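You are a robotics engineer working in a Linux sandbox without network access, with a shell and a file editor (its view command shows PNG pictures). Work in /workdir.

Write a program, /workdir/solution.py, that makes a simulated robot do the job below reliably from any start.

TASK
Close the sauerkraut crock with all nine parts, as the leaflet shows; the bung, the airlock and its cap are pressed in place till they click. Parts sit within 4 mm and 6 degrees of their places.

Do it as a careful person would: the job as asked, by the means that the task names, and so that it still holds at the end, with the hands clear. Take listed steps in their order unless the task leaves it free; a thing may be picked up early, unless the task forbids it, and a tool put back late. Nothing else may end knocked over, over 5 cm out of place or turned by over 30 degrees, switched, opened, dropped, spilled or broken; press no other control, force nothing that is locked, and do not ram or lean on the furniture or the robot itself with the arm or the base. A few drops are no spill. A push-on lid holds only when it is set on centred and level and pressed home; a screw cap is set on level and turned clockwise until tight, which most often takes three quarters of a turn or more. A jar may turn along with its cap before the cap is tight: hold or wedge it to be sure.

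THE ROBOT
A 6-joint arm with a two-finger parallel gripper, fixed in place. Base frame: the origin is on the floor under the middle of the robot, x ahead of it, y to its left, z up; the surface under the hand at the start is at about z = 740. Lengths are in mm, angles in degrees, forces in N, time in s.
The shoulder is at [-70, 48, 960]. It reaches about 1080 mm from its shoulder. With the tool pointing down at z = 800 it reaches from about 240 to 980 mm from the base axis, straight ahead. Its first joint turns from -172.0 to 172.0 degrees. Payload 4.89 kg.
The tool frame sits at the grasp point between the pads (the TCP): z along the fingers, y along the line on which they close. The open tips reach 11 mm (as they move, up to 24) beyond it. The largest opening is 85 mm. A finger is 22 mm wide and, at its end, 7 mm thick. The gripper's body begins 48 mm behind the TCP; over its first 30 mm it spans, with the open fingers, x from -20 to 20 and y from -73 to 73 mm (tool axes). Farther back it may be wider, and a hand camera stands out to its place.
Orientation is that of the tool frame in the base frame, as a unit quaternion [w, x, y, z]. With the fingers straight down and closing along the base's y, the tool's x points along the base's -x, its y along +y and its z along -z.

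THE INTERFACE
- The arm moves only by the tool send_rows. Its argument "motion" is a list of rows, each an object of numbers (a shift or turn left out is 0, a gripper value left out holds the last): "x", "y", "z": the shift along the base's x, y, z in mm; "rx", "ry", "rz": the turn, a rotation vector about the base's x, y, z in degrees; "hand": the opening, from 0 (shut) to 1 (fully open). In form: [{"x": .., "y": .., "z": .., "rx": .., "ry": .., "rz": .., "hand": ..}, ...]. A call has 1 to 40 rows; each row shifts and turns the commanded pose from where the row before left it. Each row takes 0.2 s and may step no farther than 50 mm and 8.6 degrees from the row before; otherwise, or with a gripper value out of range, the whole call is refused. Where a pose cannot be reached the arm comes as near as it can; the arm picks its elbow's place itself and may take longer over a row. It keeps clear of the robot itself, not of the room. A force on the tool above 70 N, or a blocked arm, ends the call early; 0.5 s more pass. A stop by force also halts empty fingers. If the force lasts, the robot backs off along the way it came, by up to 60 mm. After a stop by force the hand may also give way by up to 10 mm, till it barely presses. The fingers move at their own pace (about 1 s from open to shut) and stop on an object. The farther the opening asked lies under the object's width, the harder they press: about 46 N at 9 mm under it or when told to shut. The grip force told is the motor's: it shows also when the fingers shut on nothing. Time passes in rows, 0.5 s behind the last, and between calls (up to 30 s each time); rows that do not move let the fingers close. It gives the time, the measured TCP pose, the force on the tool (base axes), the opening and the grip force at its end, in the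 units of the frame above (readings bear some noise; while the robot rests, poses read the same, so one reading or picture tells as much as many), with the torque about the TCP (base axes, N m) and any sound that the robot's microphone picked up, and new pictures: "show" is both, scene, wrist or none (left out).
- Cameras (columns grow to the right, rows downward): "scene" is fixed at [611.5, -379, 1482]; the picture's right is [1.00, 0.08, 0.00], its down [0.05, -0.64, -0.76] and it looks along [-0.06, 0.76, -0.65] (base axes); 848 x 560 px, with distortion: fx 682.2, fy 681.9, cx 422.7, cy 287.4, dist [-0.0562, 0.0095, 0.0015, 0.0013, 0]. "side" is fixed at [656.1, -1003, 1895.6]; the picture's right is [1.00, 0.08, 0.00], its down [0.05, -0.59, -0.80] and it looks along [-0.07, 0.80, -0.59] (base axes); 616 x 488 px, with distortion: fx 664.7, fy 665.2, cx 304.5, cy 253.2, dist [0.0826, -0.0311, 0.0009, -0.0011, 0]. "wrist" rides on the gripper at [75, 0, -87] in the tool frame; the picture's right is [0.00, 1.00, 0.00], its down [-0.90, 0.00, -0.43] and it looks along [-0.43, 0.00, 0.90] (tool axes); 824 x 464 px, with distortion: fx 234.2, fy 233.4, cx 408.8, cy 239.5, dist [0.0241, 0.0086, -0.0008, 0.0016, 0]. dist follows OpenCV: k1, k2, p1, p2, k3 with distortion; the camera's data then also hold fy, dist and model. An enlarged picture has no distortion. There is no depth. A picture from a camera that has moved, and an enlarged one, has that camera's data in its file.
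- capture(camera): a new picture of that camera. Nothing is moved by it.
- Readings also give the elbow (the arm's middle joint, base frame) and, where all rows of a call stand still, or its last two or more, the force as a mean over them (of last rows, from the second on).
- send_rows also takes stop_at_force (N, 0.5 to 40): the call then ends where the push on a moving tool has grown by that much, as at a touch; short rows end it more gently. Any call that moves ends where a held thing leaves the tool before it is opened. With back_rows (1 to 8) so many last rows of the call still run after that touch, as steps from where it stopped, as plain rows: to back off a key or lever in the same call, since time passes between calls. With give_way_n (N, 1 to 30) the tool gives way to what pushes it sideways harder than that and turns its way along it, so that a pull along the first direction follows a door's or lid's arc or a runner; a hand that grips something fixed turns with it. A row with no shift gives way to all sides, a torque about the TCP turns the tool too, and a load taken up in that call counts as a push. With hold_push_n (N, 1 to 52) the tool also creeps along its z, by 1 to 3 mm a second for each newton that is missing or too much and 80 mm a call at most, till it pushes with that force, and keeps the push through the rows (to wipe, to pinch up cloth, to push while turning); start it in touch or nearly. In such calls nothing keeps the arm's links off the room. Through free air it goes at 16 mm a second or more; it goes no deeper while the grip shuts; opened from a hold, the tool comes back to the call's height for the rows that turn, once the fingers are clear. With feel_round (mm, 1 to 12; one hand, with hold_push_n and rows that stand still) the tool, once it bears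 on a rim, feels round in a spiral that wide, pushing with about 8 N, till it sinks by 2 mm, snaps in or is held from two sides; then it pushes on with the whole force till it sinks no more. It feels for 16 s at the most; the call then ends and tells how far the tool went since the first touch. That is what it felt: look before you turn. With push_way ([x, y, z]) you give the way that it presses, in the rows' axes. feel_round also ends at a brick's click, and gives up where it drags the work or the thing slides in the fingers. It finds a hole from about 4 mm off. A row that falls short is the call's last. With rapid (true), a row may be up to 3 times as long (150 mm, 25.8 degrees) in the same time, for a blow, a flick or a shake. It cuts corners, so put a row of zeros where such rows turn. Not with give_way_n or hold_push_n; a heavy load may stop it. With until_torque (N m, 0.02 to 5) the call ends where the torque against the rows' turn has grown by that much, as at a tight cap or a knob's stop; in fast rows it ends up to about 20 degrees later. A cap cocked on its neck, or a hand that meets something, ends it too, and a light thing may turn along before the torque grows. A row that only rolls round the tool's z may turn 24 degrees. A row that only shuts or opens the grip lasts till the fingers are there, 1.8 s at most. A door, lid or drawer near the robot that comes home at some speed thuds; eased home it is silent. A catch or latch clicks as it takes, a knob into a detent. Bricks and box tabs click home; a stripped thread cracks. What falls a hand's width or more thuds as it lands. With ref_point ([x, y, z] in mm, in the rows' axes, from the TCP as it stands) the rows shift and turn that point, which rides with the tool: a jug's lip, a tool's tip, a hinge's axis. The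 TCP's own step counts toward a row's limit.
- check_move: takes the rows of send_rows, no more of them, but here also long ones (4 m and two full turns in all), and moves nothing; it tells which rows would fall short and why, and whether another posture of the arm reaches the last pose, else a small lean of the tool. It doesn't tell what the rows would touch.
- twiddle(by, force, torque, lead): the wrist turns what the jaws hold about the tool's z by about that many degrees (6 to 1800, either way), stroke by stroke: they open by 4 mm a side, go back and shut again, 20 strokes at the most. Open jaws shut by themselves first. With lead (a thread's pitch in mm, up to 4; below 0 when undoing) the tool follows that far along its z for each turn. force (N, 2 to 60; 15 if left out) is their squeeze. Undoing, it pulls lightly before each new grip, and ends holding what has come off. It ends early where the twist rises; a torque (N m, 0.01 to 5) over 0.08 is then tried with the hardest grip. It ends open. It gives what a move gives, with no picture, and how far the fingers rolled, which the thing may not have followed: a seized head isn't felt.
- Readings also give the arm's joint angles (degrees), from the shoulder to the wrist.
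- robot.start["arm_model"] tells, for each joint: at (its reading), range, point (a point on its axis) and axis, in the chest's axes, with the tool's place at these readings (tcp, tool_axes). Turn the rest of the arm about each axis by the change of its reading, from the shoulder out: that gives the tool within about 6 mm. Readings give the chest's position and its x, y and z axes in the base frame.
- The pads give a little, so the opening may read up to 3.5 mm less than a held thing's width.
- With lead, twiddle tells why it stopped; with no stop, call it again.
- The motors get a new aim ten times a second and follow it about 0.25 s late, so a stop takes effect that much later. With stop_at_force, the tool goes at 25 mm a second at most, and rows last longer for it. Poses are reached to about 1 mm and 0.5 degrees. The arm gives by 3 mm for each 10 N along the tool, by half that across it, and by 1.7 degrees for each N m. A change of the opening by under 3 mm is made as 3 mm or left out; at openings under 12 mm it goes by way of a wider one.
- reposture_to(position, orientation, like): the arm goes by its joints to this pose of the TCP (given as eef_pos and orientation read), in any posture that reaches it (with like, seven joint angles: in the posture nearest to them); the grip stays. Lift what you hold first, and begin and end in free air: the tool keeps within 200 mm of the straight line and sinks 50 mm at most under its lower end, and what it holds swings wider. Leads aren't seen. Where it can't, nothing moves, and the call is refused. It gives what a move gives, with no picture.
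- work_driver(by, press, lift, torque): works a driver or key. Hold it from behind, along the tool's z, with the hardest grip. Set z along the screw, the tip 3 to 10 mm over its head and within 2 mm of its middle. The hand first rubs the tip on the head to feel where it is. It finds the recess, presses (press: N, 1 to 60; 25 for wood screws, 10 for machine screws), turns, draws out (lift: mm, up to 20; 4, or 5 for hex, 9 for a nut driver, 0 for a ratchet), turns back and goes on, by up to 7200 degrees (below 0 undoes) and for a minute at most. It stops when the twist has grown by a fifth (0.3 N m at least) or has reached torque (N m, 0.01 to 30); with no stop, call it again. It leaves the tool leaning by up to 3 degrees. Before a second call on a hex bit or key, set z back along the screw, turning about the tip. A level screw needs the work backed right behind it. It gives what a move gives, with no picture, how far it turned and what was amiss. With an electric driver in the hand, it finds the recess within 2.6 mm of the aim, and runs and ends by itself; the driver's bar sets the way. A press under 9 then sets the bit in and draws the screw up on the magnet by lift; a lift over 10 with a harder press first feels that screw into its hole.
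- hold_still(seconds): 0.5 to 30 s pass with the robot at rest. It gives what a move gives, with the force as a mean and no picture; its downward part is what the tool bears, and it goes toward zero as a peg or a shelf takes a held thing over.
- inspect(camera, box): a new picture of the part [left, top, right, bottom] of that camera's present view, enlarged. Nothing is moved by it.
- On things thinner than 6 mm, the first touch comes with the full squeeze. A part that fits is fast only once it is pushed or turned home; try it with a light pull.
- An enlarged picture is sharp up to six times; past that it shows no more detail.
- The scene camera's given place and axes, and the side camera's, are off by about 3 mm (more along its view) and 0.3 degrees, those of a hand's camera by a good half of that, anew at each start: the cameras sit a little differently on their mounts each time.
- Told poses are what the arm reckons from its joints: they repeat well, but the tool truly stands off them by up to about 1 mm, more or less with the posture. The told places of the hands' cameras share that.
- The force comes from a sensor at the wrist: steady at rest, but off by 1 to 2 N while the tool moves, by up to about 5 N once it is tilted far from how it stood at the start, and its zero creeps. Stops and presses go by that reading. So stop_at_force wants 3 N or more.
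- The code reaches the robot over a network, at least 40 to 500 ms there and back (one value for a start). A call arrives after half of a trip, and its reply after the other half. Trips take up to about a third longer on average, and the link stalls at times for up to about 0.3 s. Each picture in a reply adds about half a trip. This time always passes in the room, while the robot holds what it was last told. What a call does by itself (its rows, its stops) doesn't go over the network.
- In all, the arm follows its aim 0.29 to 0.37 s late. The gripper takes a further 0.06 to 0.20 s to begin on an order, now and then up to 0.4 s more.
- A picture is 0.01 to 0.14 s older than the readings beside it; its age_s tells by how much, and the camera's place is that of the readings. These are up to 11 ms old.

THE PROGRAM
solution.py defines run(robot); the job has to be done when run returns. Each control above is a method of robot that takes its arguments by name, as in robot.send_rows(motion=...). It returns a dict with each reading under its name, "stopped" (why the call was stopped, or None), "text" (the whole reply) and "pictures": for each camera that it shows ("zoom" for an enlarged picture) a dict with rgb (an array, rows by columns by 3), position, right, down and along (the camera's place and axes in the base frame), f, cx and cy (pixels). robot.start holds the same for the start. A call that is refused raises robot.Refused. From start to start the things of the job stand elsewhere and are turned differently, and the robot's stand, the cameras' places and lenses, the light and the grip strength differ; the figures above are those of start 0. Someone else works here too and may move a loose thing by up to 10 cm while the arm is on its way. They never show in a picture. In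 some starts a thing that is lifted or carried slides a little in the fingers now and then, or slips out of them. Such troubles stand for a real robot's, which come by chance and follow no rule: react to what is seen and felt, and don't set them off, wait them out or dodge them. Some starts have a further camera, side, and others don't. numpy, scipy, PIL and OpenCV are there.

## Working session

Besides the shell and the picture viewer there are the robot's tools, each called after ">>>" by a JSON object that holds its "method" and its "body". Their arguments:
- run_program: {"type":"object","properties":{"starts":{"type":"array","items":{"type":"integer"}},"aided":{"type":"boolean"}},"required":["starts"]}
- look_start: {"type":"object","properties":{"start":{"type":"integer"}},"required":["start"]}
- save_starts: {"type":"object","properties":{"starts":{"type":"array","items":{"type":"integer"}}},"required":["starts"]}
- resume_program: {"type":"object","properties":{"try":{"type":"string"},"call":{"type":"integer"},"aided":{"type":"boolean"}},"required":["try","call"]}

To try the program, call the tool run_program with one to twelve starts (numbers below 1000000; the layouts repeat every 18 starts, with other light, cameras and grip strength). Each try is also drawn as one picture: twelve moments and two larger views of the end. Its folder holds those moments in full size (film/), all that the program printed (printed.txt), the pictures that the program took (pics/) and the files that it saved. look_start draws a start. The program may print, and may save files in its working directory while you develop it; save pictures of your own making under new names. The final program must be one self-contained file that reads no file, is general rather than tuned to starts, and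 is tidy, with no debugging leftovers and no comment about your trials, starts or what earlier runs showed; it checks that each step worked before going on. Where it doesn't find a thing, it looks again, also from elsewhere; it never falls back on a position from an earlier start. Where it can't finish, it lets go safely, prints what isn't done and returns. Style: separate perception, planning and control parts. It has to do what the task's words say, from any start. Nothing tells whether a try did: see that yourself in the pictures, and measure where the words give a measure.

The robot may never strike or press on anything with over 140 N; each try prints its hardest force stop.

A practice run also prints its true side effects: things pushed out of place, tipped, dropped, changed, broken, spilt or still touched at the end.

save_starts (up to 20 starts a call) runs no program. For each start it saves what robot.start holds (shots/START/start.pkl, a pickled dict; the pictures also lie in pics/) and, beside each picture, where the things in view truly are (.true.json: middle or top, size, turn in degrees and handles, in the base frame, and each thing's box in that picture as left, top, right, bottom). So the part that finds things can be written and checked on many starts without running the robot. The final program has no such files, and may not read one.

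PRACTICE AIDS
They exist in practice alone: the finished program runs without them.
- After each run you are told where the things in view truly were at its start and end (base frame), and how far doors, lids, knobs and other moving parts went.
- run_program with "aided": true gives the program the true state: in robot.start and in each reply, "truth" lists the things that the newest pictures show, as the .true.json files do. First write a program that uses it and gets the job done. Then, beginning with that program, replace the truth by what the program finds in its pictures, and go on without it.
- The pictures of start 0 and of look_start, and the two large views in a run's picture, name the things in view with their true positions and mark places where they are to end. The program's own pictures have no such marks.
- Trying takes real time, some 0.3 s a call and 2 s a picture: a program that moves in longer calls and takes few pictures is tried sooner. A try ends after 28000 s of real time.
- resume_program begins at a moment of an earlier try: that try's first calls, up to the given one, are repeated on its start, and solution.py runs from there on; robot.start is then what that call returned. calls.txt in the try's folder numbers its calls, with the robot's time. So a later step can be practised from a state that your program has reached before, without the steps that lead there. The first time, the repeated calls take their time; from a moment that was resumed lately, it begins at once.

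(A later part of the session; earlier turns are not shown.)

```bash
cd /workdir && cat src/25_robot.py src/28_world.py src/30_fit.py src/45_eyes.py
```

```text
# ======================================================================================
# The robot's own shape and reach
# ======================================================================================

FULL_OPENING = 85.0
PAD_LENGTH, PAD_HALF_WIDTH, PAD_THICKNESS = 37.5, 11.0, 7.0
FINGERS_DOWN = turn(Y, 180)
CAMERA_PLACE = np.array([75.0, 0.0, -87.6])


def tip_reach(opening):
    """How far the finger tips lie beyond the TCP; they swing forward as they close."""
    return float(np.sqrt(57.15 ** 2 - (opening / 2 - 4.9) ** 2) - 32.3)


def pad_boxes(opening):
    half, tip = opening / 2, tip_reach(opening)
    return [box((-PAD_HALF_WIDTH, side * half, tip - PAD_LENGTH), (PAD_HALF_WIDTH, side * (half + PAD_THICKNESS), tip))
            for side in (-1, 1)]


@functools.lru_cache(maxsize=None)
def hand_shape(opening):
    half, tip = opening / 2, tip_reach(opening)
    knuckle = np.array([(half + 1, tip - 38), (half + 15, tip - 38), (half + 31, tip - 47),
                        (63 + 0.25 * half, -63 - 0.4 * half), (60, -78 - 0.4 * half), (7, -84)])
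    solids = pad_boxes(opening)
    for side in (-1, 1):
        solids.append(box((-8, side * (half + 6), tip - 40), (8, side * (half + 13.7), tip - 6.5)))
        outline = cv2.convexHull(np.float32(knuckle * (side, 1)))[:, 0]
        solids.append(Prism(outline, -18, 18, Pose(np.column_stack([Y, Z, X]))))
    solids += [box((-15, -42, -100), (15, 42, -48)), rod((0, 0, -100), (0, 0, -200), 39),
               box((-55, -25, -122), (-30, 25, -83)), box((36, -6, -127), (70, 6, -103))]
    return Shape(solids, round_about_z=False)


@functools.lru_cache(maxsize=None)
def hand_points(opening):
    """Points on the hand, each with the room it needs: little at the tips, more toward the wrist."""
    solids = hand_shape(opening).solids + [box((63, -15, -119), (99, 15, -82))]
    points = np.vstack([solid.surface(5 if i < 2 else 14)[0] for i, solid in enumerate(solids)])
    return points, np.interp(tip_reach(opening) - points[:, 2], (10, 40, 100), (1.0, 3.0, 8.0))


class Kinematics:
    """The arm in its working posture: elbow up, wrist out. Joints are numbered from 0, at the base."""

    def __init__(self, start):
        model = start["arm_model"]
        moving = [i for i, axis in enumerate(model["axis"]) if length(axis) > 0.5]
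        points = np.array(model["point"])[moving] + start["chest position"]
        axes = np.array(model["axis"])[moving]
        self.limits = np.array(model["range"])[moving]
        self.base = points[0]
        self.sideways = (points - self.base) @ axes[1]
        self.upper, self.fore = (length(np.cross(points[i + 1] - points[i], axes[1])) for i in (1, 2))
        self.wrist = -(points[5] - points[4]) @ axes[4]
        self.hand = (np.add(model["tcp"], start["chest position"]) - points[4]) @ axes[5]
        self.barred = []    # joint angles that the robot wouldn't go to

    def joints(self, tool):
        """Joint angles for a tool pose; the arm is taken as stretched where it can't reach that far."""
        x, z = tool.R[:, 0], tool.R[:, 2]
        centre = tool.p - self.hand * z - self.base
        q0 = math.atan2(centre[1], centre[0]) - math.asin(min(1, self.sideways[4] / math.hypot(*centre[:2])))
        out, side = np.array([math.cos(q0), math.sin(q0), 0]), np.array([-math.sin(q0), math.cos(q0), 0])
        q4 = math.acos(min(1, max(-1, z @ side)))
        pitch = math.atan2(-z @ out, -z[2])
        link = math.cos(pitch) * out - math.sin(pitch) * Z
        radial, height = (centre - self.wrist * link) @ out, centre[2] - self.wrist * link[2]
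        bend = (radial ** 2 + height ** 2 - self.upper ** 2 - self.fore ** 2) / (2 * self.upper * self.fore)
        q2 = math.acos(min(1, max(-1, bend)))
        q1 = math.atan2(radial, height) - math.atan2(self.fore * math.sin(q2), self.upper + self.fore * math.cos(q2))
        q5 = math.atan2(tool.R[:, 1] @ link, -x @ link)
        return np.degrees([q0, q1, q2, q1 + q2 - pitch, q4, q5])

    def reaches(self, tool, spare=1.0):
        """Whether the pose lies clear of the joints' ends, the stretched arm, the wrist's dead points and the forearm."""
        q = self.joints(tool)
        return (np.all((q > self.limits[:, 0] + 6 * spare) & (q < self.limits[:, 1] - 6 * spare))
                and 12 + 10 * spare < q[2] < 140 and abs(q[4] - 90) < 68 - 6 * spare
                and (q[4] < 105 or self._room_at_forearm(tool) > 12 + 10 * spare)
                and (spare < 1 or all(np.abs(q - barred).max() > 12 for barred in self.barred)))

    def _room_at_forearm(self, tool):
        elbow, wrist, radius = self.links(tool)[2]
        offsets, span = tool.apply(hand_points(FULL_OPENING)[0][::3]) - elbow, wrist - elbow
        nearest = np.clip(offsets @ span / (span @ span), 0, 1)[:, None] * span
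        return np.linalg.norm(offsets - nearest, axis=1).min() - radius

    def wrist_angles(self, tool):
        """The tool's attitude as pitch (toward the base), sideways swing and roll."""
        q = self.joints(tool)
        return np.array([q[1] + q[2] - q[3], q[4], q[5]])

    def pose(self, position, angles):
        pitch, swing_angle, roll = angles
        offset = self.sideways[4] + self.hand * math.cos(math.radians(swing_angle))
        away = np.subtract(position, self.base)[:2]
        q0 = bearing(away) - math.degrees(math.asin(np.clip(offset / length(away), -1, 1)))
        return Pose(turn(Z, q0) @ turn(Y, pitch) @ turn(X, 90 - swing_angle) @ turn(Z, -roll) @ FINGERS_DOWN, position)

    def pose_within_reach(self, position, angles):
        """The same, but drawn in toward the base as far as it takes."""
        inward = unit(np.r_[(self.base - position)[:2], 0])
        poses = (self.pose(position + pull * inward, angles) for pull in range(0, 200, 10))
        return next((pose for pose in poses if self.reaches(pose, 0.7)), self.pose(position, angles))

    def links(self, tool):
        """The arm's links as (from, to, radius)."""
        q0, q1, q2, q3 = self.joints(tool)[:4]
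        out, side = heading(q0), heading(q0 + 90)

        def direction(angle):
            return math.cos(math.radians(angle)) * Z + math.sin(math.radians(angle)) * out

        elbow = self.base + self.upper * direction(q1)
        wrist = elbow + self.fore * direction(q1 + q2)
        link, wide = direction(q1 + q2 - q3 + 90), self.sideways[4] * side
        centre = wrist + wide + self.wrist * link
        return [(self.base + wide, elbow + wide, 58), (elbow - 30 * side, elbow + 1.3 * wide, 62), (elbow, wrist, 44),
                (wrist - 30 * side, wrist + wide, 44), (wrist + wide - 35 * link, centre, 44),
                (centre - 35 * tool.axis, centre + 60 * tool.axis, 44)]

    def points(self, tool, opening):
        """Points on the hand and in the arm, each with the room it needs."""
        points, room = hand_points(round(opening))
        links = self.links(tool)[2:]
        return (np.vstack([tool.apply(points)] + [np.linspace(a, b, 8) for a, b, _ in links]),
                np.concatenate([room] + [np.full(8, radius + 15.0) for _, _, radius in links]))

    def bodies(self, tool, opening):
        """The hand and the arm, as things that hide others."""
        return [Body(hand_shape(round(opening)), tool)] + [
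            Body(Shape([rod(a, b, radius)]), Pose()) for a, b, radius in self.links(tool)]


# ======================================================================================
# What is known about the table
# ======================================================================================

TABLE_HEIGHT = 740.0
HOME_DISTANCE, HOME_ANGLE = 3.2, 4.5


class Trouble(Exception):
    """A step didn't go as planned; a new look and a new try may mend it."""


def kind_of(name):
    return name.split()[0]


@dataclass
class Seat:
    """Where a part goes: on the axis of its support, so high over the support's origin."""
    support: str
    height: float
    entry: float            # how far it goes down from where it first may touch
    clicks: bool = False


SEATS = {
    "plate": Seat("crock", 55, 49),
    "weight": Seat("crock", 61, 43),
    "seal": Seat("crock", 100, 4),
    "lid": Seat("crock", 104, 7),
    "bung": Seat("lid", 25, 12, clicks=True),
    "airlock": Seat("bung", 4, 20, clicks=True),
    "float": Seat("airlock", 27, 41),
    "cap": Seat("airlock", 60.5, 7.5, clicks=True),
}
ORDER = ("plate", "weight 1", "weight 2", "seal", "lid", "bung", "airlock", "float", "cap")
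COVERS = ("seal", "lid", "bung", "airlock")


class World:
    """Fixed things, loose things (the crock and its parts), and which parts are in the crock."""

    def __init__(self):
        self.fixed = {"table": Body(Shape([box((-2000, -2000, -300), (2000, 2000, 0))]), along_axis(TABLE_HEIGHT))}
        self.loose = {}
        self.seated = []
        self.handled = set()    # the parts that have been lifted, and so may have fallen anywhere
        self.slips = []         # (name, width, cost) of the grips out of which a part has slipped
        self.mirages = []       # (kind, place) where a close look didn't find what was expected
        self.held = None        # the name of the part in the hand
        self.grip = None

    def bodies(self, *without):
        return [body for name, body in {**self.fixed, **self.loose}.items() if name not in without]

    def hiders(self, *without):
        return self.bodies("table", "mat", *without)

    def carry(self, tool):
        """Put the held part where the hand has it."""
        if self.held:
            self.loose[self.held] = Body(SHAPES[kind_of(self.held)], tool @ self.grip.pose.inverse())

    def members(self, name):
        """The names of a thing and of all that sits in it."""
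        return [name, *self.seated] if name == "crock" else [name]

    def shell(self, crock="crock"):
        """The crock and the parts that close it as one body, in the crock's frame."""
        frame = self.loose["crock"].pose
        parts = [self.loose[name].at(frame.inverse() @ self.loose[name].pose) for name in self.seated if name in COVERS]
        return Body(Group([Body(SHAPES[crock], Pose()), *parts]), frame)

    def move_crock(self, pose):
        change = pose @ self.loose["crock"].pose.inverse()
        for name in self.members("crock"):
            self.loose[name] = self.loose[name].at(change @ self.loose[name].pose)

    def ground(self, point):
        """The height of the mat or the table under a point."""
        mat = self.fixed["mat"]
        probe = np.array([[point[0], point[1], mat.middle[2]]])
        return mat.pose.p[2] + MAT_HEIGHT * (mat.distance(probe)[0] < 0)

    def is_on_crock(self, name):
        return length(self.loose["crock"].pose.local(self.loose[name].middle)[:2]) < 75

    def seats(self, name):
        """The poses in which a part is home, leaving aside the free spin of a round one."""
        seat = SEATS[kind_of(name)]
        home = self.loose[seat.support].pose @ along_axis(seat.height)
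        if kind_of(name) != "weight":
            return [home]
        taken = [self.loose[other].middle for other in self.seated if kind_of(other) == "weight" and other != name]
        return [pose for pose in (home, home @ Pose(turn(Z, 180))) if all(pose.local(point)[1] < 0 for point in taken)]

    def misplacement(self, name):
        """How far a part is from home: sideways, upward, and in degrees."""
        body = self.loose[name]
        errors = []
        for seat in self.seats(name):
            offset = seat.local(body.middle) - body.shape.middle
            angle = angle_between(seat.axis, body.pose.axis) if body.shape.is_round else length(
                rotvec(seat.R.T @ body.pose.R))
            errors.append((length(offset[:2]), offset[2], angle))
        return min(errors, key=lambda error: error[0])

    def is_home(self, name):
        sideways, upward, angle = self.misplacement(name)
        if name == "float":     # once it is down in the airlock, its walls keep it within the limits
            return sideways < 5 and abs(upward) < 2.5
        return math.hypot(sideways, upward) < HOME_DISTANCE and angle < HOME_ANGLE

    def is_near_home(self, name):
        sideways, upward, _ = self.misplacement(name)
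        return sideways < 12 and abs(upward) < 20

    def is_entered(self, name):
        """Whether a part that clicks sits in the mouth of its seat, ready to be pressed."""
        seat, (sideways, upward, angle) = SEATS[kind_of(name)], self.misplacement(name)
        return seat.clicks and sideways < 4 and upward < seat.entry - 1.2 and angle < 11


# ======================================================================================
# Perception: pictures, and fitting shapes to their edges
# ======================================================================================

class View:
    """One picture without distortion, with its camera's pose (x right, y down, z along the view)."""

    def __init__(self, camera, picture, mount=None, blockers=(), slack=0.3):
        self.camera = camera
        self.rgb = np.ascontiguousarray(picture["rgb"][:, :, :3])
        self.f, self.centre = float(picture["f"]), np.array([picture["cx"], picture["cy"]], float)
        axes = np.column_stack([picture[key] for key in ("right", "down", "along")])
        self.told = Pose(Rotation.from_matrix(axes).as_matrix(), picture["position"])
        self.pose = self.told @ (mount or Pose())
        self.blockers = list(blockers)
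        self.slack = slack      # by how much all that it shows may be shifted
        self.gains = np.ones(3, np.float32)

    def project(self, points):
        local = self.pose.local(points)
        depth = np.maximum(local[..., 2], 1.0)
        return self.f * local[..., :2] / depth[..., None] + self.centre, depth

    def rays(self, pixels):
        flat = (np.asarray(pixels, float) - self.centre) / self.f
        return unit(np.concatenate([flat, np.ones(flat.shape[:-1] + (1,))], axis=-1) @ self.pose.R.T)

    def on_plane(self, pixels, height):
        rays = self.rays(pixels)
        return self.pose.p + rays * ((height - self.pose.p[2]) / np.minimum(rays[..., 2:], -1e-3))

    def shows(self, points, others=(), margin=2):
        """Which points are inside the picture and not behind the robot or other things."""
        pixels, depth = self.project(points)
        size = np.array(self.rgb.shape[1::-1])
        seen = np.all((pixels > margin) & (pixels < size - 1 - margin), axis=1) & (depth > 10)
        for body in (*self.blockers, *others):
            if seen.any():
                seen[seen] = ~body.hides(self.pose.p, points[seen])
        return seen

    @property
    def hsv(self):
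        """Hue (from -60 to 300, so that red is in one piece), saturation and value."""
        smooth = cv2.GaussianBlur(self.rgb, (0, 0), 0.8) * (self.gains / 255)
        hue, saturation, value = cv2.split(cv2.cvtColor(smooth, cv2.COLOR_RGB2HSV))
        return (hue + 60) % 360 - 60, saturation, value

    def shade(self, blur):
        """Blurred logarithm of the colours, in which an edge is as strong in shadow as in light."""
        return cv2.log(cv2.GaussianBlur(self.rgb.astype(np.float32), (0, 0), blur) + 18)


@dataclass
class Edges:
    """Points on a shape's edges in one view, and where the picture has edges beside each of them."""
    points: np.ndarray
    across: np.ndarray      # a shift d of a point moves it by d @ across (mm) across its edge
    weight: np.ndarray
    offsets: np.ndarray     # the picture's edges, in mm across
    strength: np.ndarray    # 0 to 1


EDGE_CHOICES = 5
CLEAR_EDGE = 0.09


def find_edges(view, body, others, reach, grain):
    """Search `reach` mm to both sides of the body's visible edges, resolving details of `grain` mm."""
    step = max(body.shape.radius / 22, 1.4 * grain)
    points, tangents, _, weight = body.shape.edges(body.pose.local(view.pose.p), step)
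    points, tangents = body.pose.apply(points), tangents @ body.pose.R.T
    seen = view.shows(points, others)
    points, tangents, weight = points[seen], tangents[seen], weight[seen]
    if len(points) < 8:
        return None
    pixels, depth = view.project(points)
    way = view.project(points + 0.5 * tangents)[0] - pixels
    scale = view.f / depth
    weight = weight * np.clip(np.linalg.norm(way, axis=1) / (0.5 * scale), 0.05, 1)
    way = unit(way)
    normal = np.c_[-way[:, 1], way[:, 0]]
    across = np.c_[normal, -np.sum(normal * (pixels - view.centre), axis=1) / view.f] @ view.pose.R.T

    blur = 2 ** (np.clip(round(2 * np.log2(0.5 * grain * np.median(scale))), -1, 6) / 2)
    shade = view.shade(blur)
    pitch = max(0.7 * blur, 0.6)
    half = int(np.ceil(reach * np.median(scale) / pitch)) + 4
    line = pixels[:, None, :] + (np.arange(-half, half + 1) * pitch)[None, :, None] * normal[:, None, :]
    taps = []
    for side in (-2.2, 0, 2.2):
        at = (line + side * blur * way[:, None, :]).astype(np.float32)
        taps.append(cv2.remap(shade, at[..., 0], at[..., 1], cv2.INTER_LINEAR, borderMode=cv2.BORDER_REPLICATE))
    profile = sum(taps) / 3
    slope = np.linalg.norm(profile[:, 2:] - profile[:, :-2], axis=2)
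    sideways = np.linalg.norm(taps[2] - taps[0], axis=2)[:, 1:-1] * pitch / (2.2 * blur)
    before, here, after = slope[:, :-2], slope[:, 1:-1], slope[:, 2:]
    floor = ndimage.minimum_filter1d(slope, 9, axis=1)[:, 1:-1]
    rise = np.maximum(here - floor - 1.2 * sideways[:, 1:-1], 0) * 1.8
    strength = np.where((here > before) & (here >= after), rise ** 2 / (rise ** 2 + CLEAR_EDGE ** 2), 0)
    place = np.arange(-half + 2, half - 1) + 0.5 * (after - before) / np.maximum(2 * here - before - after, 1e-6)
    offsets = np.where(strength > 0, place, 0) * pitch / scale[:, None]
    best = np.argsort(-strength * (1 - 0.3 * np.abs(offsets) / reach), axis=1)[:, :EDGE_CHOICES]
    return Edges(points, across, weight, np.take_along_axis(offsets, best, 1), np.take_along_axis(strength, best, 1))


def twist_rates(edges, frame):
    """How the edge points move across their edges for a twist given in a frame."""
    return np.c_[edges.across @ frame.R, np.cross(edges.points - frame.p, edges.across) @ frame.R]


def align(edges, rates, centre, grain, starts, rounds=8):
    """Find the values that bring most points onto edges. The values are in units of their prior spread."""
    offsets = np.vstack([e.offsets for e in edges]).astype(np.float32)
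    strength = np.vstack([e.strength for e in edges]).astype(np.float32)
    weight = np.concatenate([e.weight / max(e.weight.sum(), 40) for e in edges]) * 60
    values = np.array(starts, float)
    for width in np.geomspace(2.2 * grain, 0.7 * grain, rounds) if len(values) > 1 else [0.7 * grain] * rounds:
        miss = offsets - (values @ rates.T).astype(np.float32)[:, :, None]
        pull = strength * np.exp(-0.5 * (miss / np.float32(width)) ** 2)
        best = pull.argmax(axis=2)[:, :, None]
        pull, miss = (np.take_along_axis(a, best, 2)[:, :, 0] for a in (pull, miss))
        force = weight * pull / width ** 2
        stiffness = (rates.T * force[:, None, :]) @ rates + np.eye(rates.shape[1])
        push = (force * miss) @ rates - (values - centre)
        merit = pull @ weight - 0.5 * np.sum((values - centre) ** 2, axis=1)
        values = values + np.linalg.solve(stiffness, push[:, :, None])[:, :, 0]
    return values[merit.argmax()]


def agreement(edges, shift, grain):
    """The share of the edge points that have an edge of the picture at them."""
    miss = edges.offsets - np.reshape(shift, (-1, 1))
    pull = (edges.strength * np.exp(-0.5 * (miss / grain) ** 2)).max(axis=1)
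    return float(pull @ edges.weight / edges.weight.sum())


@dataclass
class Fit:
    body: Body
    score: float = 0.0
    scores: dict = field(default_factory=dict)     # by view
    shifts: dict = field(default_factory=dict)     # by view: how far off the body appears in it


COARSE = ((9.0, 1.6, 40), (4.0, 0.8, 24))
ROUGH = ((5.0, 1.2, 24), (2.5, 0.8, 12))
FINE = ((3.0, 0.5, 24), (1.5, 0.25, 12))


def fit_body(views, body, shift=3.0, tilt=4.0, spin=0.0, stages=FINE, others=(), axes=None):
    """Move a body till its edges lie on those in the views.

    shift, tilt and spin tell how far off it may be, along and about `axes` (by default its own).
    """
    random = np.random.default_rng(0)
    spread = np.r_[np.broadcast_to(shift, 3), np.radians(np.r_[np.broadcast_to(tilt, 2), spin])]
    frame = Pose(body.pose.R if axes is None else axes, body.middle)
    total = np.zeros(6)
    moved = body
    for reach, grain, tries in stages:
        found = [(view, find_edges(view, moved, others, reach + 2 * view.slack, grain)) for view in views]
        found = [(view, edges) for view, edges in found if edges is not None]
        if not found:
            return Fit(body)
        blocks = []
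        for i, (view, edges) in enumerate(found):
            slack = np.zeros((len(edges.points), 2 * len(found)))
            slack[:, 2 * i:2 * i + 2] = edges.across @ view.pose.R[:, :2] * view.slack
            blocks.append(np.c_[twist_rates(edges, Pose(frame.R, moved.middle)) * spread, slack])
        rates = np.vstack(blocks)
        scatter = np.minimum(1, 0.25 * reach / np.maximum(np.sqrt(np.mean(rates ** 2, axis=0)), 1e-9))
        starts = random.normal(size=(tries, rates.shape[1])) * scatter
        starts[0] = 0
        centre = np.r_[-total, np.zeros(2 * len(found))]
        values = align([edges for _, edges in found], rates, centre, grain, starts)
        total = total + values[:6]
        moved = body.at(frame @ twist(total * spread) @ frame.inverse() @ body.pose)
    fit = Fit(moved)
    amounts = [min(edges.weight.sum(), 60) for _, edges in found]
    for i, ((view, edges), block) in enumerate(zip(found, blocks)):
        fit.scores[view] = agreement(edges, block @ values, grain)
        fit.shifts[view] = view.pose.R[:, :2] @ values[6 + 2 * i:8 + 2 * i] * view.slack
        fit.score += fit.scores[view] * amounts[i] / max(sum(amounts), 20)
    return fit


# ======================================================================================
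# Perception: taking pictures
# ======================================================================================

class Eyes:
    """Takes enlarged pictures, and knows how the cameras sit on their mounts."""

    def __init__(self, robot, arm, kinematics):
        self.robot, self.arm, self.kinematics = robot, arm, kinematics
        self.whole = {camera: View(camera, robot.start["pictures"][camera]) for camera in ("scene", "wrist")}
        self.wrist_in_tool = arm.tool.inverse() @ self.whole["wrist"].told
        self.mounts = {"scene": Pose(), "wrist": Pose()}
        self.gains = {}
        self.is_calibrated = False

    def picture(self, camera, points=None, slack=0.3):
        """A picture that is just wide enough to show the points, or all that the camera sees."""
        whole = self.whole[camera]
        size = np.array(whole.rgb.shape[1::-1])
        low, high = np.zeros(2), size
        if points is not None:
            if camera == "wrist":
                whole.pose = self.arm.tool @ self.wrist_in_tool
            pixels = whole.project(points)[0]
            low, high = np.clip(pixels.min(axis=0) - 3, 0, size - 24), np.clip(pixels.max(axis=0) + 3, 24, size)
            spare = np.maximum(size / 7 - (high - low), 0) / 2
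            low, high = np.maximum(low - spare, 0), np.minimum(high + spare, size)
        reply = self.robot.inspect(camera=camera, box=[int(round(value)) for value in (*low, *high)])
        self.arm.listen(reply)
        blockers = self.kinematics.bodies(self.arm.tool, self.arm.opening)[:1 if camera == "wrist" else None]
        view = View(camera, reply["pictures"]["zoom"], self.mounts[camera], blockers, slack)
        view.gains = self.gains.get(camera, view.gains)
        return view

    def close_up(self, camera, bodies, margin, slack=0.3):
        points = np.vstack([body.points[::3] for body in bodies])
        return self.picture(camera, np.vstack([points + margin * way for way in (X, -X, Y, -Y)]), slack)

    def correct(self, camera, change, views):
        """Move a camera on its mount by a change in the base frame of the first view, for these and later views."""
        self.mounts[camera] = views[0].told.inverse() @ change @ views[0].pose
        for view in views:
            view.pose = view.told @ self.mounts[camera]

    def balance(self, views, mat):
        """Take the cameras' colour casts out of these and later views."""
        likeness.cache_clear()
        for camera in self.mounts:
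            self.gains[camera] = white_balance([view for view in views if view.camera == camera], mat)
        for view in views:
            view.gains = self.gains[view.camera]

    def calibrate_wrist(self, earlier):
        """Find how the wrist camera sits on the hand, from where it sees the open fingers."""
        pads = Body(Shape(pad_boxes(self.arm.opening), round_about_z=False), self.arm.tool)
        view = self.close_up("wrist", [pads], 4, slack=0.01)
        view.blockers = []
        fit = fit_body([view], pads, 2.0, 0, 0, ((5, 0.6, 40), (1.5, 0.25, 12)))
        self.is_calibrated = fit.score > 0.42
        if self.is_calibrated:
            self.correct("wrist", pads.pose @ fit.body.pose.inverse(),
                         [view] + [other for other in earlier if other.camera == "wrist"])

    def calibrate_scene(self, views, bodies):
        """Find how the scene camera sits on its mount, from where it sees things that the wrist camera measured."""
        group = Body(Group(bodies), Pose())
        slacks = [view.slack for view in views]
        for view in views:
            view.slack = 0.4
        fit = fit_body(views, group, 6, 0.25, 0.25, ((20, 2, 150),) + ROUGH, axes=views[0].pose.R)
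        for view, slack in zip(views, slacks):
            view.slack = slack
        self.correct("scene", fit.body.pose.inverse(), views)
```

```bash
cd /workdir && cat src/50_plan.py src/60_control.py
```

```text
# ======================================================================================
# Planning
# ======================================================================================

CARRY_ROOM = 18.0
LEVEL_APPROACH = 190.0      # the last stretch of a path is never lower than its goal
PICK_HOVER, PLACE_HOVER = 60.0, 26.0
SIGHT = turn(Y, -15) @ Z


def between(start, goal, share):
    return Pose(twist(np.r_[0, 0, 0, np.radians(rotvec(goal.R @ start.R.T)) * share]).R @ start.R,
                start.p + share * (goal.p - start.p))


def cheapest(options, extra_cost):
    """The best (cost, item) of options, given as (least cost, item); extra_cost is asked as seldom as possible."""
    best = (math.inf, None)
    for cost, item in sorted(options, key=lambda option: option[0]):
        if cost >= best[0]:
            break
        total = cost + extra_cost(item)
        if total < best[0]:
            best = (total, item)
    return best


@dataclass
class Handle:
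    """A place to take a part by, in the part's frame; the fingers close along y, turned by `spin` about z."""
    width: float
    floors: tuple           # heights that the finger tips may reach down to, the best first
    top: float
    centre: tuple = (0, 0)
    spins: tuple = (0,)
    cost: float = 0.0


HANDLES = {
    "crock": [Handle(17, (87,), 104, (0, 72), (0, 180))],
    "plate": [Handle(16, (12, 17), 34)],
    "weight": [Handle(12, (20, 23), 34, (0, 32.3), (0, 180)), Handle(35, (20, 23), 34, (0, 32.3), (90, 270), 0.6)],
    "seal": [Handle(8.5, (5.2,), 11, (0, 69.4), (0, 180))],
    "lid": [Handle(44, (19.5,), 37)],
    "bung": [Handle(30, (14, 13, 9, 5), 24)],
    "airlock": [Handle(36, (32, 40, 24), 68)],
    "float": [Handle(21, (22, 18, 14, 11), 34)],
    "cap": [Handle(43, (2.5, 4.5, 1.5), 12)],
}
PRESS_OPENINGS = {"bung": 8.0, "airlock": 24.0, "cap": 14.0}
RESTING_TILTS = {"bung": (0, 75), "airlock": (90,), "float": (0, 90)}


@dataclass
class Grip:
    pose: Pose              # of the tool, in the part's frame
    width: float
    cost: float
    leeway: float = 0.3     # how much of the wanted room may be missing


@functools.lru_cache(maxsize=None)
def grips(kind):
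    """All ways to hold that kind of part, with the fingers pitched about the line on which they close."""
    found = []
    for handle in HANDLES[kind]:
        for spin, (rank, floor), pitch, sink in itertools.product(
                handle.spins, enumerate(handle.floors), (0, 12, -12, 24, -24, 35, -35, 45, -45, 55, -55, -70, -85),
                (5, 1)):
            sine, cosine = abs(math.sin(math.radians(pitch))), math.cos(math.radians(pitch))
            height = floor + sink * cosine + PAD_HALF_WIDTH * sine
            edge = (PAD_HALF_WIDTH - 1) / max(sine, 0.3)
            contact = min(handle.top - height, edge) + min(sink / cosine, edge)
            if contact < 4.5 or (sink < 5 and abs(pitch) < 30):
                continue
            axes = turn(Z, spin) @ turn(Y, pitch) @ FINGERS_DOWN
            pose = Pose(axes, np.r_[handle.centre, height] - (tip_reach(handle.width) - sink) * axes[:, 2])
            found.append(Grip(pose, handle.width, handle.cost + 0.3 * rank + 12 / contact + abs(pitch) / 60))
    return found


def release_height(name, grip):
    """How high over its seat a part is let go: the float goes deeper into the airlock than the fingers can follow."""
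    if name != "float":
        return 0.0
    lowest = min(grip.pose.apply(pad.hull())[:, 2].min() for pad in pad_boxes(grip.width))
    return SEATS["float"].entry - lowest + 2.0


@dataclass
class Station:
    """A tool pose at which a part is taken or let go, how the hand gets there, and how wide it is open."""
    tool: Pose
    way: np.ndarray         # from the station back to free air
    opening: float

    def above(self, distance):
        return self.tool.shifted(self.way * distance)


def spun(pose, shape):
    """The poses that look the same as this one; the first has its y level."""
    if not shape.is_round:
        return [pose]
    side = unit(np.cross(Z, pose.axis) + 1e-3 * Y)
    axes = np.column_stack([np.cross(side, pose.axis), side, pose.axis])
    axes = Rotation.from_matrix(axes).as_matrix()
    return [Pose(axes @ turn(Z, spin), pose.p) for spin in range(0, 360, 15)]


class Planner:
    """Chooses tool poses and paths that are within reach and clear of things."""

    def __init__(self, world, kinematics, scene_eye):
        self.world, self.kinematics, self.scene_eye = world, kinematics, scene_eye

    def room(self, tool, opening, obstacles, held=None, enough=25.0):
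        """The least spare distance from the arm, and from what it holds, to the obstacles."""
        points, need = self.kinematics.points(tool, opening)
        if held is not None:
            points = np.vstack([points, tool.apply(held.points)])
            need = np.r_[need, np.zeros(len(points) - len(need))]
        return min([enough] + [float(np.min(body.distance(points, need + enough) - need)) for body in obstacles])

    def route(self, start, goal, opening, obstacles, held=None):
        """The lowest clear path between two tool poses. `held` is a body in the tool's frame."""
        angles = [self.kinematics.wrist_angles(pose) for pose in (start, goal)]
        ends = [(pose.p, self.room(pose, opening, obstacles, held)) for pose in (start, goal)]

        def is_clear(pose):
            need = min(CARRY_ROOM, *(room - 2 + 0.12 * length(pose.p - end) for end, room in ends))
            return self.kinematics.reaches(pose, 0.3) and self.room(pose, opening, obstacles, held) >= need

        count = int(max(length(goal.p - start.p) / 35, np.abs(angles[1] - angles[0]).max() / 6)) + 1
        shares = np.linspace(0, 1, count + 1)
        for height in np.arange(min(start.p[2], goal.p[2]), TABLE_HEIGHT + 480, 25):
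            for ramp in (1e-6, 0.2):
                path = []
                for share in shares[1:-1] if ramp > 0.1 else shares:
                    position = start.p + share * (goal.p - start.p)
                    wanted = max(height, goal.p[2] - max(0, length((goal.p - position)[:2]) - LEVEL_APPROACH))
                    position[2] += max(0, wanted - position[2]) * min(1, max(min(share, 1 - share), 1e-6) / ramp)
                    attitude = angles[0] + share * (angles[1] - angles[0])
                    path.append(self.kinematics.pose_within_reach(position, attitude))
                path = [start, *path, goal]
                path = [between(a, b, share) for a, b in zip(path, path[1:])
                        for share in np.linspace(0, 1, int(length(b.p - a.p) / 40) + 2)[1:]]
                if all(is_clear(pose) for pose in path):
                    return path
        raise Trouble("no clear way for the arm")

    def viewpoint(self, target, distance, now, taste=lambda tool: 0.0, hiders=()):
        """A tool pose from which the wrist camera has a free view of a point."""
        joints = self.kinematics.joints(now)
        options = []
        for lean, way in [(0, 0), *itertools.product((15, 30, 45, 60), range(0, 360, 30))]:
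            for spin in range(0, 360, 15):
                axes = turn(heading(way), lean) @ turn(Z, spin) @ FINGERS_DOWN
                tool = Pose(axes, target - axes @ (distance * SIGHT + CAMERA_PLACE))
                if self.kinematics.reaches(tool):
                    travel = np.abs(self.kinematics.joints(tool) - joints).max()
                    options.append((lean / 30 + travel / 200 + taste(tool), tool))

        def extra_cost(tool):
            if self.room(tool, FULL_OPENING, self.world.bodies()) < CARRY_ROOM:
                return math.inf
            return 3.0 * any(body.hides(tool.apply(CAMERA_PLACE), target[None])[0] for body in hiders)

        tool = cheapest(options, extra_cost)[1]
        if tool is None:
            raise Trouble("no place to look from")
        return tool

    def _options(self, tools, ways, hover, near, most_lean):
        """The stations within reach, each with what its lean and the turn of the wrist cost."""
        roll = self.kinematics.joints(near)[5]
        options = []
        for tool, way in zip(tools, ways):
            lean = angle_between(tool.axis, -Z)
            if lean < most_lean and all(self.kinematics.reaches(tool.shifted(way * up)) for up in (0, hover)):
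                joints = self.kinematics.joints(tool)
                cost = (lean / 40) ** 2 + abs(joints[5] - roll) / 500 + (abs(joints[4] - 90) / 70) ** 2
                options.append((cost, Station(tool, way, 0.0)))
        return options

    def _crowding(self, station, grip, gaps, hover, close, others):
        """Give a station the widest gap for its fingers that there is room for, and tell what is left to fear.

        The hand may come right up to the `close` bodies, and should stay well off the others.
        """
        if self.room(station.tool, grip.width, close[1:], enough=1) < -grip.leeway:
            return math.inf
        best = math.inf
        for rank, gap in enumerate(gaps):
            opening = min(grip.width + gap, FULL_OPENING)
            if best > 0.6 * rank and self.room(station.tool, opening, close, enough=1) >= -grip.leeway:
                room = min(self.room(station.above(up), opening, others, enough=9) for up in (0, 20, hover))
                cost = 0.6 * rank + 2.5 * (1 - room / 9) ** 2 if room > 0 else math.inf
                if cost < best:
                    best, station.opening = cost, opening
        return best

    def pick(self, name, grip, near, body=None):
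        """The best station for taking a part with a grip, as (cost, station)."""
        body = body or self.world.loose[name]
        tools = [pose @ grip.pose for pose in spun(body.pose, body.shape)]
        ways = [body.pose.axis if body.tilt < 40 else unit(Z - tool.R[2, 1] * tool.R[:, 1]) for tool in tools]
        under = ["table", "mat"] + (self.world.members("crock") if self.world.is_on_crock(name) else [])
        close = [body] + [{**self.world.fixed, **self.world.loose}[other] for other in under if other != name]
        others = self.world.bodies(name, *under)
        return cheapest(self._options(tools, ways, PICK_HOVER, near, 62),
                        lambda station: self._crowding(station, grip, (18, 9), PICK_HOVER, close, others))

    def place(self, name, grip, near):
        """The best station for putting a part home that is held with a grip, as (cost, station)."""
        shape = SHAPES[kind_of(name)]
        seats = [pose for seat in self.world.seats(name) for pose in spun(seat, shape)]
        hover = SEATS[kind_of(name)].entry + PLACE_HOVER
        raised = release_height(name, grip)
        options = self._options([seat @ along_axis(raised) @ grip.pose for seat in seats],
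                                [seat.axis for seat in seats], hover + 45, near, 92)
        assembly = [self.world.loose[other] for other in self.world.members("crock")]
        others = self.world.bodies(name, *self.world.members("crock"))

        def extra_cost(station):
            part = Body(shape, station.tool @ grip.pose.inverse())
            cost = self._crowding(station, grip, (9,), hover, [part] + assembly, others)
            if cost < math.inf:
                tool = station.above(hover - raised)
                marks = np.vstack([part.points[::7] + station.way * (hover - raised), part.points[::7]])
                hidden = [body.hides(self.scene_eye, marks) for body in self.kinematics.bodies(tool, grip.width)]
                cost += 2.0 * np.any(hidden, axis=0).mean()
            return cost

        return cheapest(options, extra_cost)

    def free_spot(self, name):
        """The point of the mat that is farthest from other things, and within easy reach."""
        points = self.world.fixed["mat"].pose.apply(
            [(x, y, MAT_HEIGHT) for x in range(-320, 321, 20) for y in range(-60, 41, 20)])
        room = np.min([body.distance(points + 10 * Z, 200) for body in self.world.hiders(name)], axis=0)
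        return points[np.argmax(np.minimum(room, 160) - 0.2 * np.linalg.norm(points - self.kinematics.base, axis=1))]

    def rest(self, name, grip, near):
        """The best station for setting a held part down on the mat, the right way up if it can be."""
        kind, spot = kind_of(name), self.free_spot(name)
        options = []
        for yaw, pitch in itertools.product(range(0, 360, 30), range(-60, 61, 5)):
            tool = Pose(turn(Z, yaw) @ turn(Y, pitch) @ FINGERS_DOWN)
            part = Body(SHAPES[kind], tool @ grip.pose.inverse())
            tool = tool.shifted(spot - np.r_[part.middle[:2], part.points[:, 2].min()])
            askew = min(abs(part.tilt - tilt) / 6 + 3 * rank for rank, tilt in enumerate(RESTING_TILTS.get(kind, (0,))))
            options += [(cost + askew, station) for cost, station in self._options([tool], [Z], PICK_HOVER, near, 62)]

        def extra_cost(station):
            close = [Body(SHAPES[kind], station.tool @ grip.pose.inverse()), self.world.fixed["mat"]]
            return self._crowding(station, grip, (12,), PICK_HOVER, close, self.world.hiders(name))

        return cheapest(options, extra_cost)

    def transfer(self, name, near, goal):
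        """The grip and the station for taking a part, such that `goal` (place or rest) finds a station for it."""
        stations = {}

        def extra_cost(grip):
            cost, stations[id(grip)] = self.pick(name, grip, near)
            return cost + goal(name, grip, stations[id(grip)].tool)[0] if cost < math.inf else cost

        def distrust(grip):
            return sum((0.4 + (grip.cost == cost)) * (grip.width == width)
                       for other, width, cost in self.world.slips if other == name)

        grip = cheapest([(grip.cost + distrust(grip), grip) for grip in grips(kind_of(name))], extra_cost)[1]
        return grip, stations.get(id(grip))

    def press(self, name, near):
        """The station at which the finger tips lie on top of a part, square to its seat."""
        part, axis, opening = self.world.loose[name], self.world.seats(name)[0].axis, PRESS_OPENINGS[name]
        tip = part.pose.apply(part.shape.height * Z) + tip_reach(opening) * axis
        tools = [Pose(swing(Z, axis) @ turn(Z, spin) @ FINGERS_DOWN, tip) for spin in range(0, 360, 15)]
        obstacles = self.world.bodies(name, *self.world.members("crock"))
        station = cheapest(self._options(tools, [axis] * len(tools), PICK_HOVER, near, 30),
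                           lambda option: 25 - self.room(option.tool, FULL_OPENING, obstacles))[1]
        if station is None:
            raise Trouble("it can't be reached from above")
        station.opening = opening
        return station


# ======================================================================================
# Control
# ======================================================================================

STILL = {"x": 0.0}
GIVE = 0.35                 # mm for each newton, a little less than the arm truly gives


class Arm:
    """Sends moves to the robot and keeps its latest readings."""

    def __init__(self, robot):
        self.robot = robot
        self.snaps = 0
        self._note(robot.start)

    def listen(self, reply):
        self.snaps += any(sound in str(reply.get("heard")) for sound in ("snap", "click"))

    def _note(self, reply):
        w, x, y, z = reply["orientation"]
        self.tool = Pose(Rotation.from_quat([x, y, z, w]).as_matrix(), reply["eef_pos"])
        self.opening = reply["grip_width"]
        self.squeeze = reply["finger_force"]
        self.force = np.array(reply.get("mean force", reply["ft_force"]))
        self.stopped = reply["stopped"] or next((key for key in reply if key.startswith("out of reach")), None)
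        self.listen(reply)

    def _send(self, rows, **options):
        for first in range(0, len(rows), 40):
            try:
                self._note(self.robot.send_rows(motion=rows[first:first + 40], **options))
            except self.robot.Refused as refusal:
                self.stopped = str(refusal)
            if self.stopped:
                return False
        return True

    def _rows(self, poses, pace):
        rows, last = [], self.tool
        for pose in poses:
            shift, spin = pose.p - last.p, rotvec(pose.R @ last.R.T)
            count = math.ceil(max(length(shift) / pace, length(spin) / min(8.0, pace / 3), 1e-6))
            rows += [dict(zip(("x", "y", "z", "rx", "ry", "rz"), (np.r_[shift, spin] / count).tolist()))] * count
            last = pose
        return rows

    def move(self, poses, pace=45.0, rest=3):
        """Move through free air, by `pace` mm a row at most."""
        if not self._send(self._rows(poses, pace) + [STILL] * rest):
            raise Trouble(self.stopped)

    def nudge(self, shift):
        return self._send(self._rows([self.tool.shifted(shift)], 4) + [STILL] * 2)

    def settle_at(self, pose, tolerance=0.45):
        """Make small moves till the joints' friction no longer keeps the tool off a pose."""
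        for _ in range(3):
            if length(pose.p - self.tool.p) > tolerance:
                self.nudge(0.75 * (pose.p - self.tool.p))

    def feel(self, pose, force, pace):
        """Move toward a pose, but stop at a touch; tell whether the way was free."""
        if self._send(self._rows([pose], pace), stop_at_force=force):
            return True
        if "as much as was asked" not in self.stopped:
            raise Trouble(self.stopped)
        return False

    def press(self, way, force, travel, unloaded):
        """Push step by step, giving way to the sides, till a snap, a force or a travel; then ease off.

        `unloaded` is the reading of the force in free air.
        """
        start, snaps = self.tool.p, self.snaps
        for _ in range(40):
            push = (unloaded - self.force) @ way
            if self.snaps > snaps or push > force - 1 or (self.tool.p - start) @ way > travel:
                break
            sideways = self.force - unloaded + push * way
            if not self.nudge(np.clip(GIVE * (force - push), 1, 2.5) * way + GIVE / 3 * sideways):
                break
        self.ease_off(way, unloaded)

    def feel_round(self, way, unloaded):
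        """Let a held part that bears on a rim find its opening."""
        self._send([STILL] * 5, hold_push_n=10, push_way=way.tolist(), feel_round=3)
        self.ease_off(way, unloaded)

    def ease_off(self, way, unloaded):
        """Take the load off the arm, so that it doesn't spring on when the fingers let go."""
        for _ in range(5):
            load = self.force - unloaded
            if length(load) > 3:
                self.nudge(GIVE / 3 * (load + 2 * (load @ way) * way))

    def set_opening(self, opening, rest=1):
        self._send([{"hand": float(np.clip(opening / FULL_OPENING, 0, 1))}] + [STILL] * rest)


class Mover:
    """Takes the hand, with what it holds, to a pose by a clear path."""

    def __init__(self, arm, world, planner):
        self.arm, self.world, self.planner = arm, world, planner
        self.way_out = None     # where to back off to from a tight place

    def back_off(self):
        if self.way_out is not None:
            offset = self.way_out - self.arm.tool.p
            self.arm.move([self.arm.tool.shifted(unit(offset) * min(length(offset), 18))], 6, rest=0)
            self.arm.move([Pose(self.arm.tool.R, self.way_out)], 20, rest=2)
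            self.way_out = None
            self.world.carry(self.arm.tool)

    def go(self, tool, headroom=45.0):
        """Paths keep over `headroom`, since something may have been put in the way."""
        self.back_off()
        world = self.world
        carried = world.held and Body(SHAPES[kind_of(world.held)], world.grip.pose.inverse())
        unknown = Body(Shape([box((-750, -450, 0), (750, 400, headroom))]), world.fixed["mat"].pose)
        path = self.planner.route(self.arm.tool, tool, self.arm.opening, world.bodies(world.held) + [unknown], carried)
        try:
            self.arm.move(path)
        except Trouble as trouble:
            if "out of reach" in str(trouble):
                self.planner.kinematics.barred.append(self.planner.kinematics.joints(tool))
            raise
        finally:
            world.carry(self.arm.tool)
```

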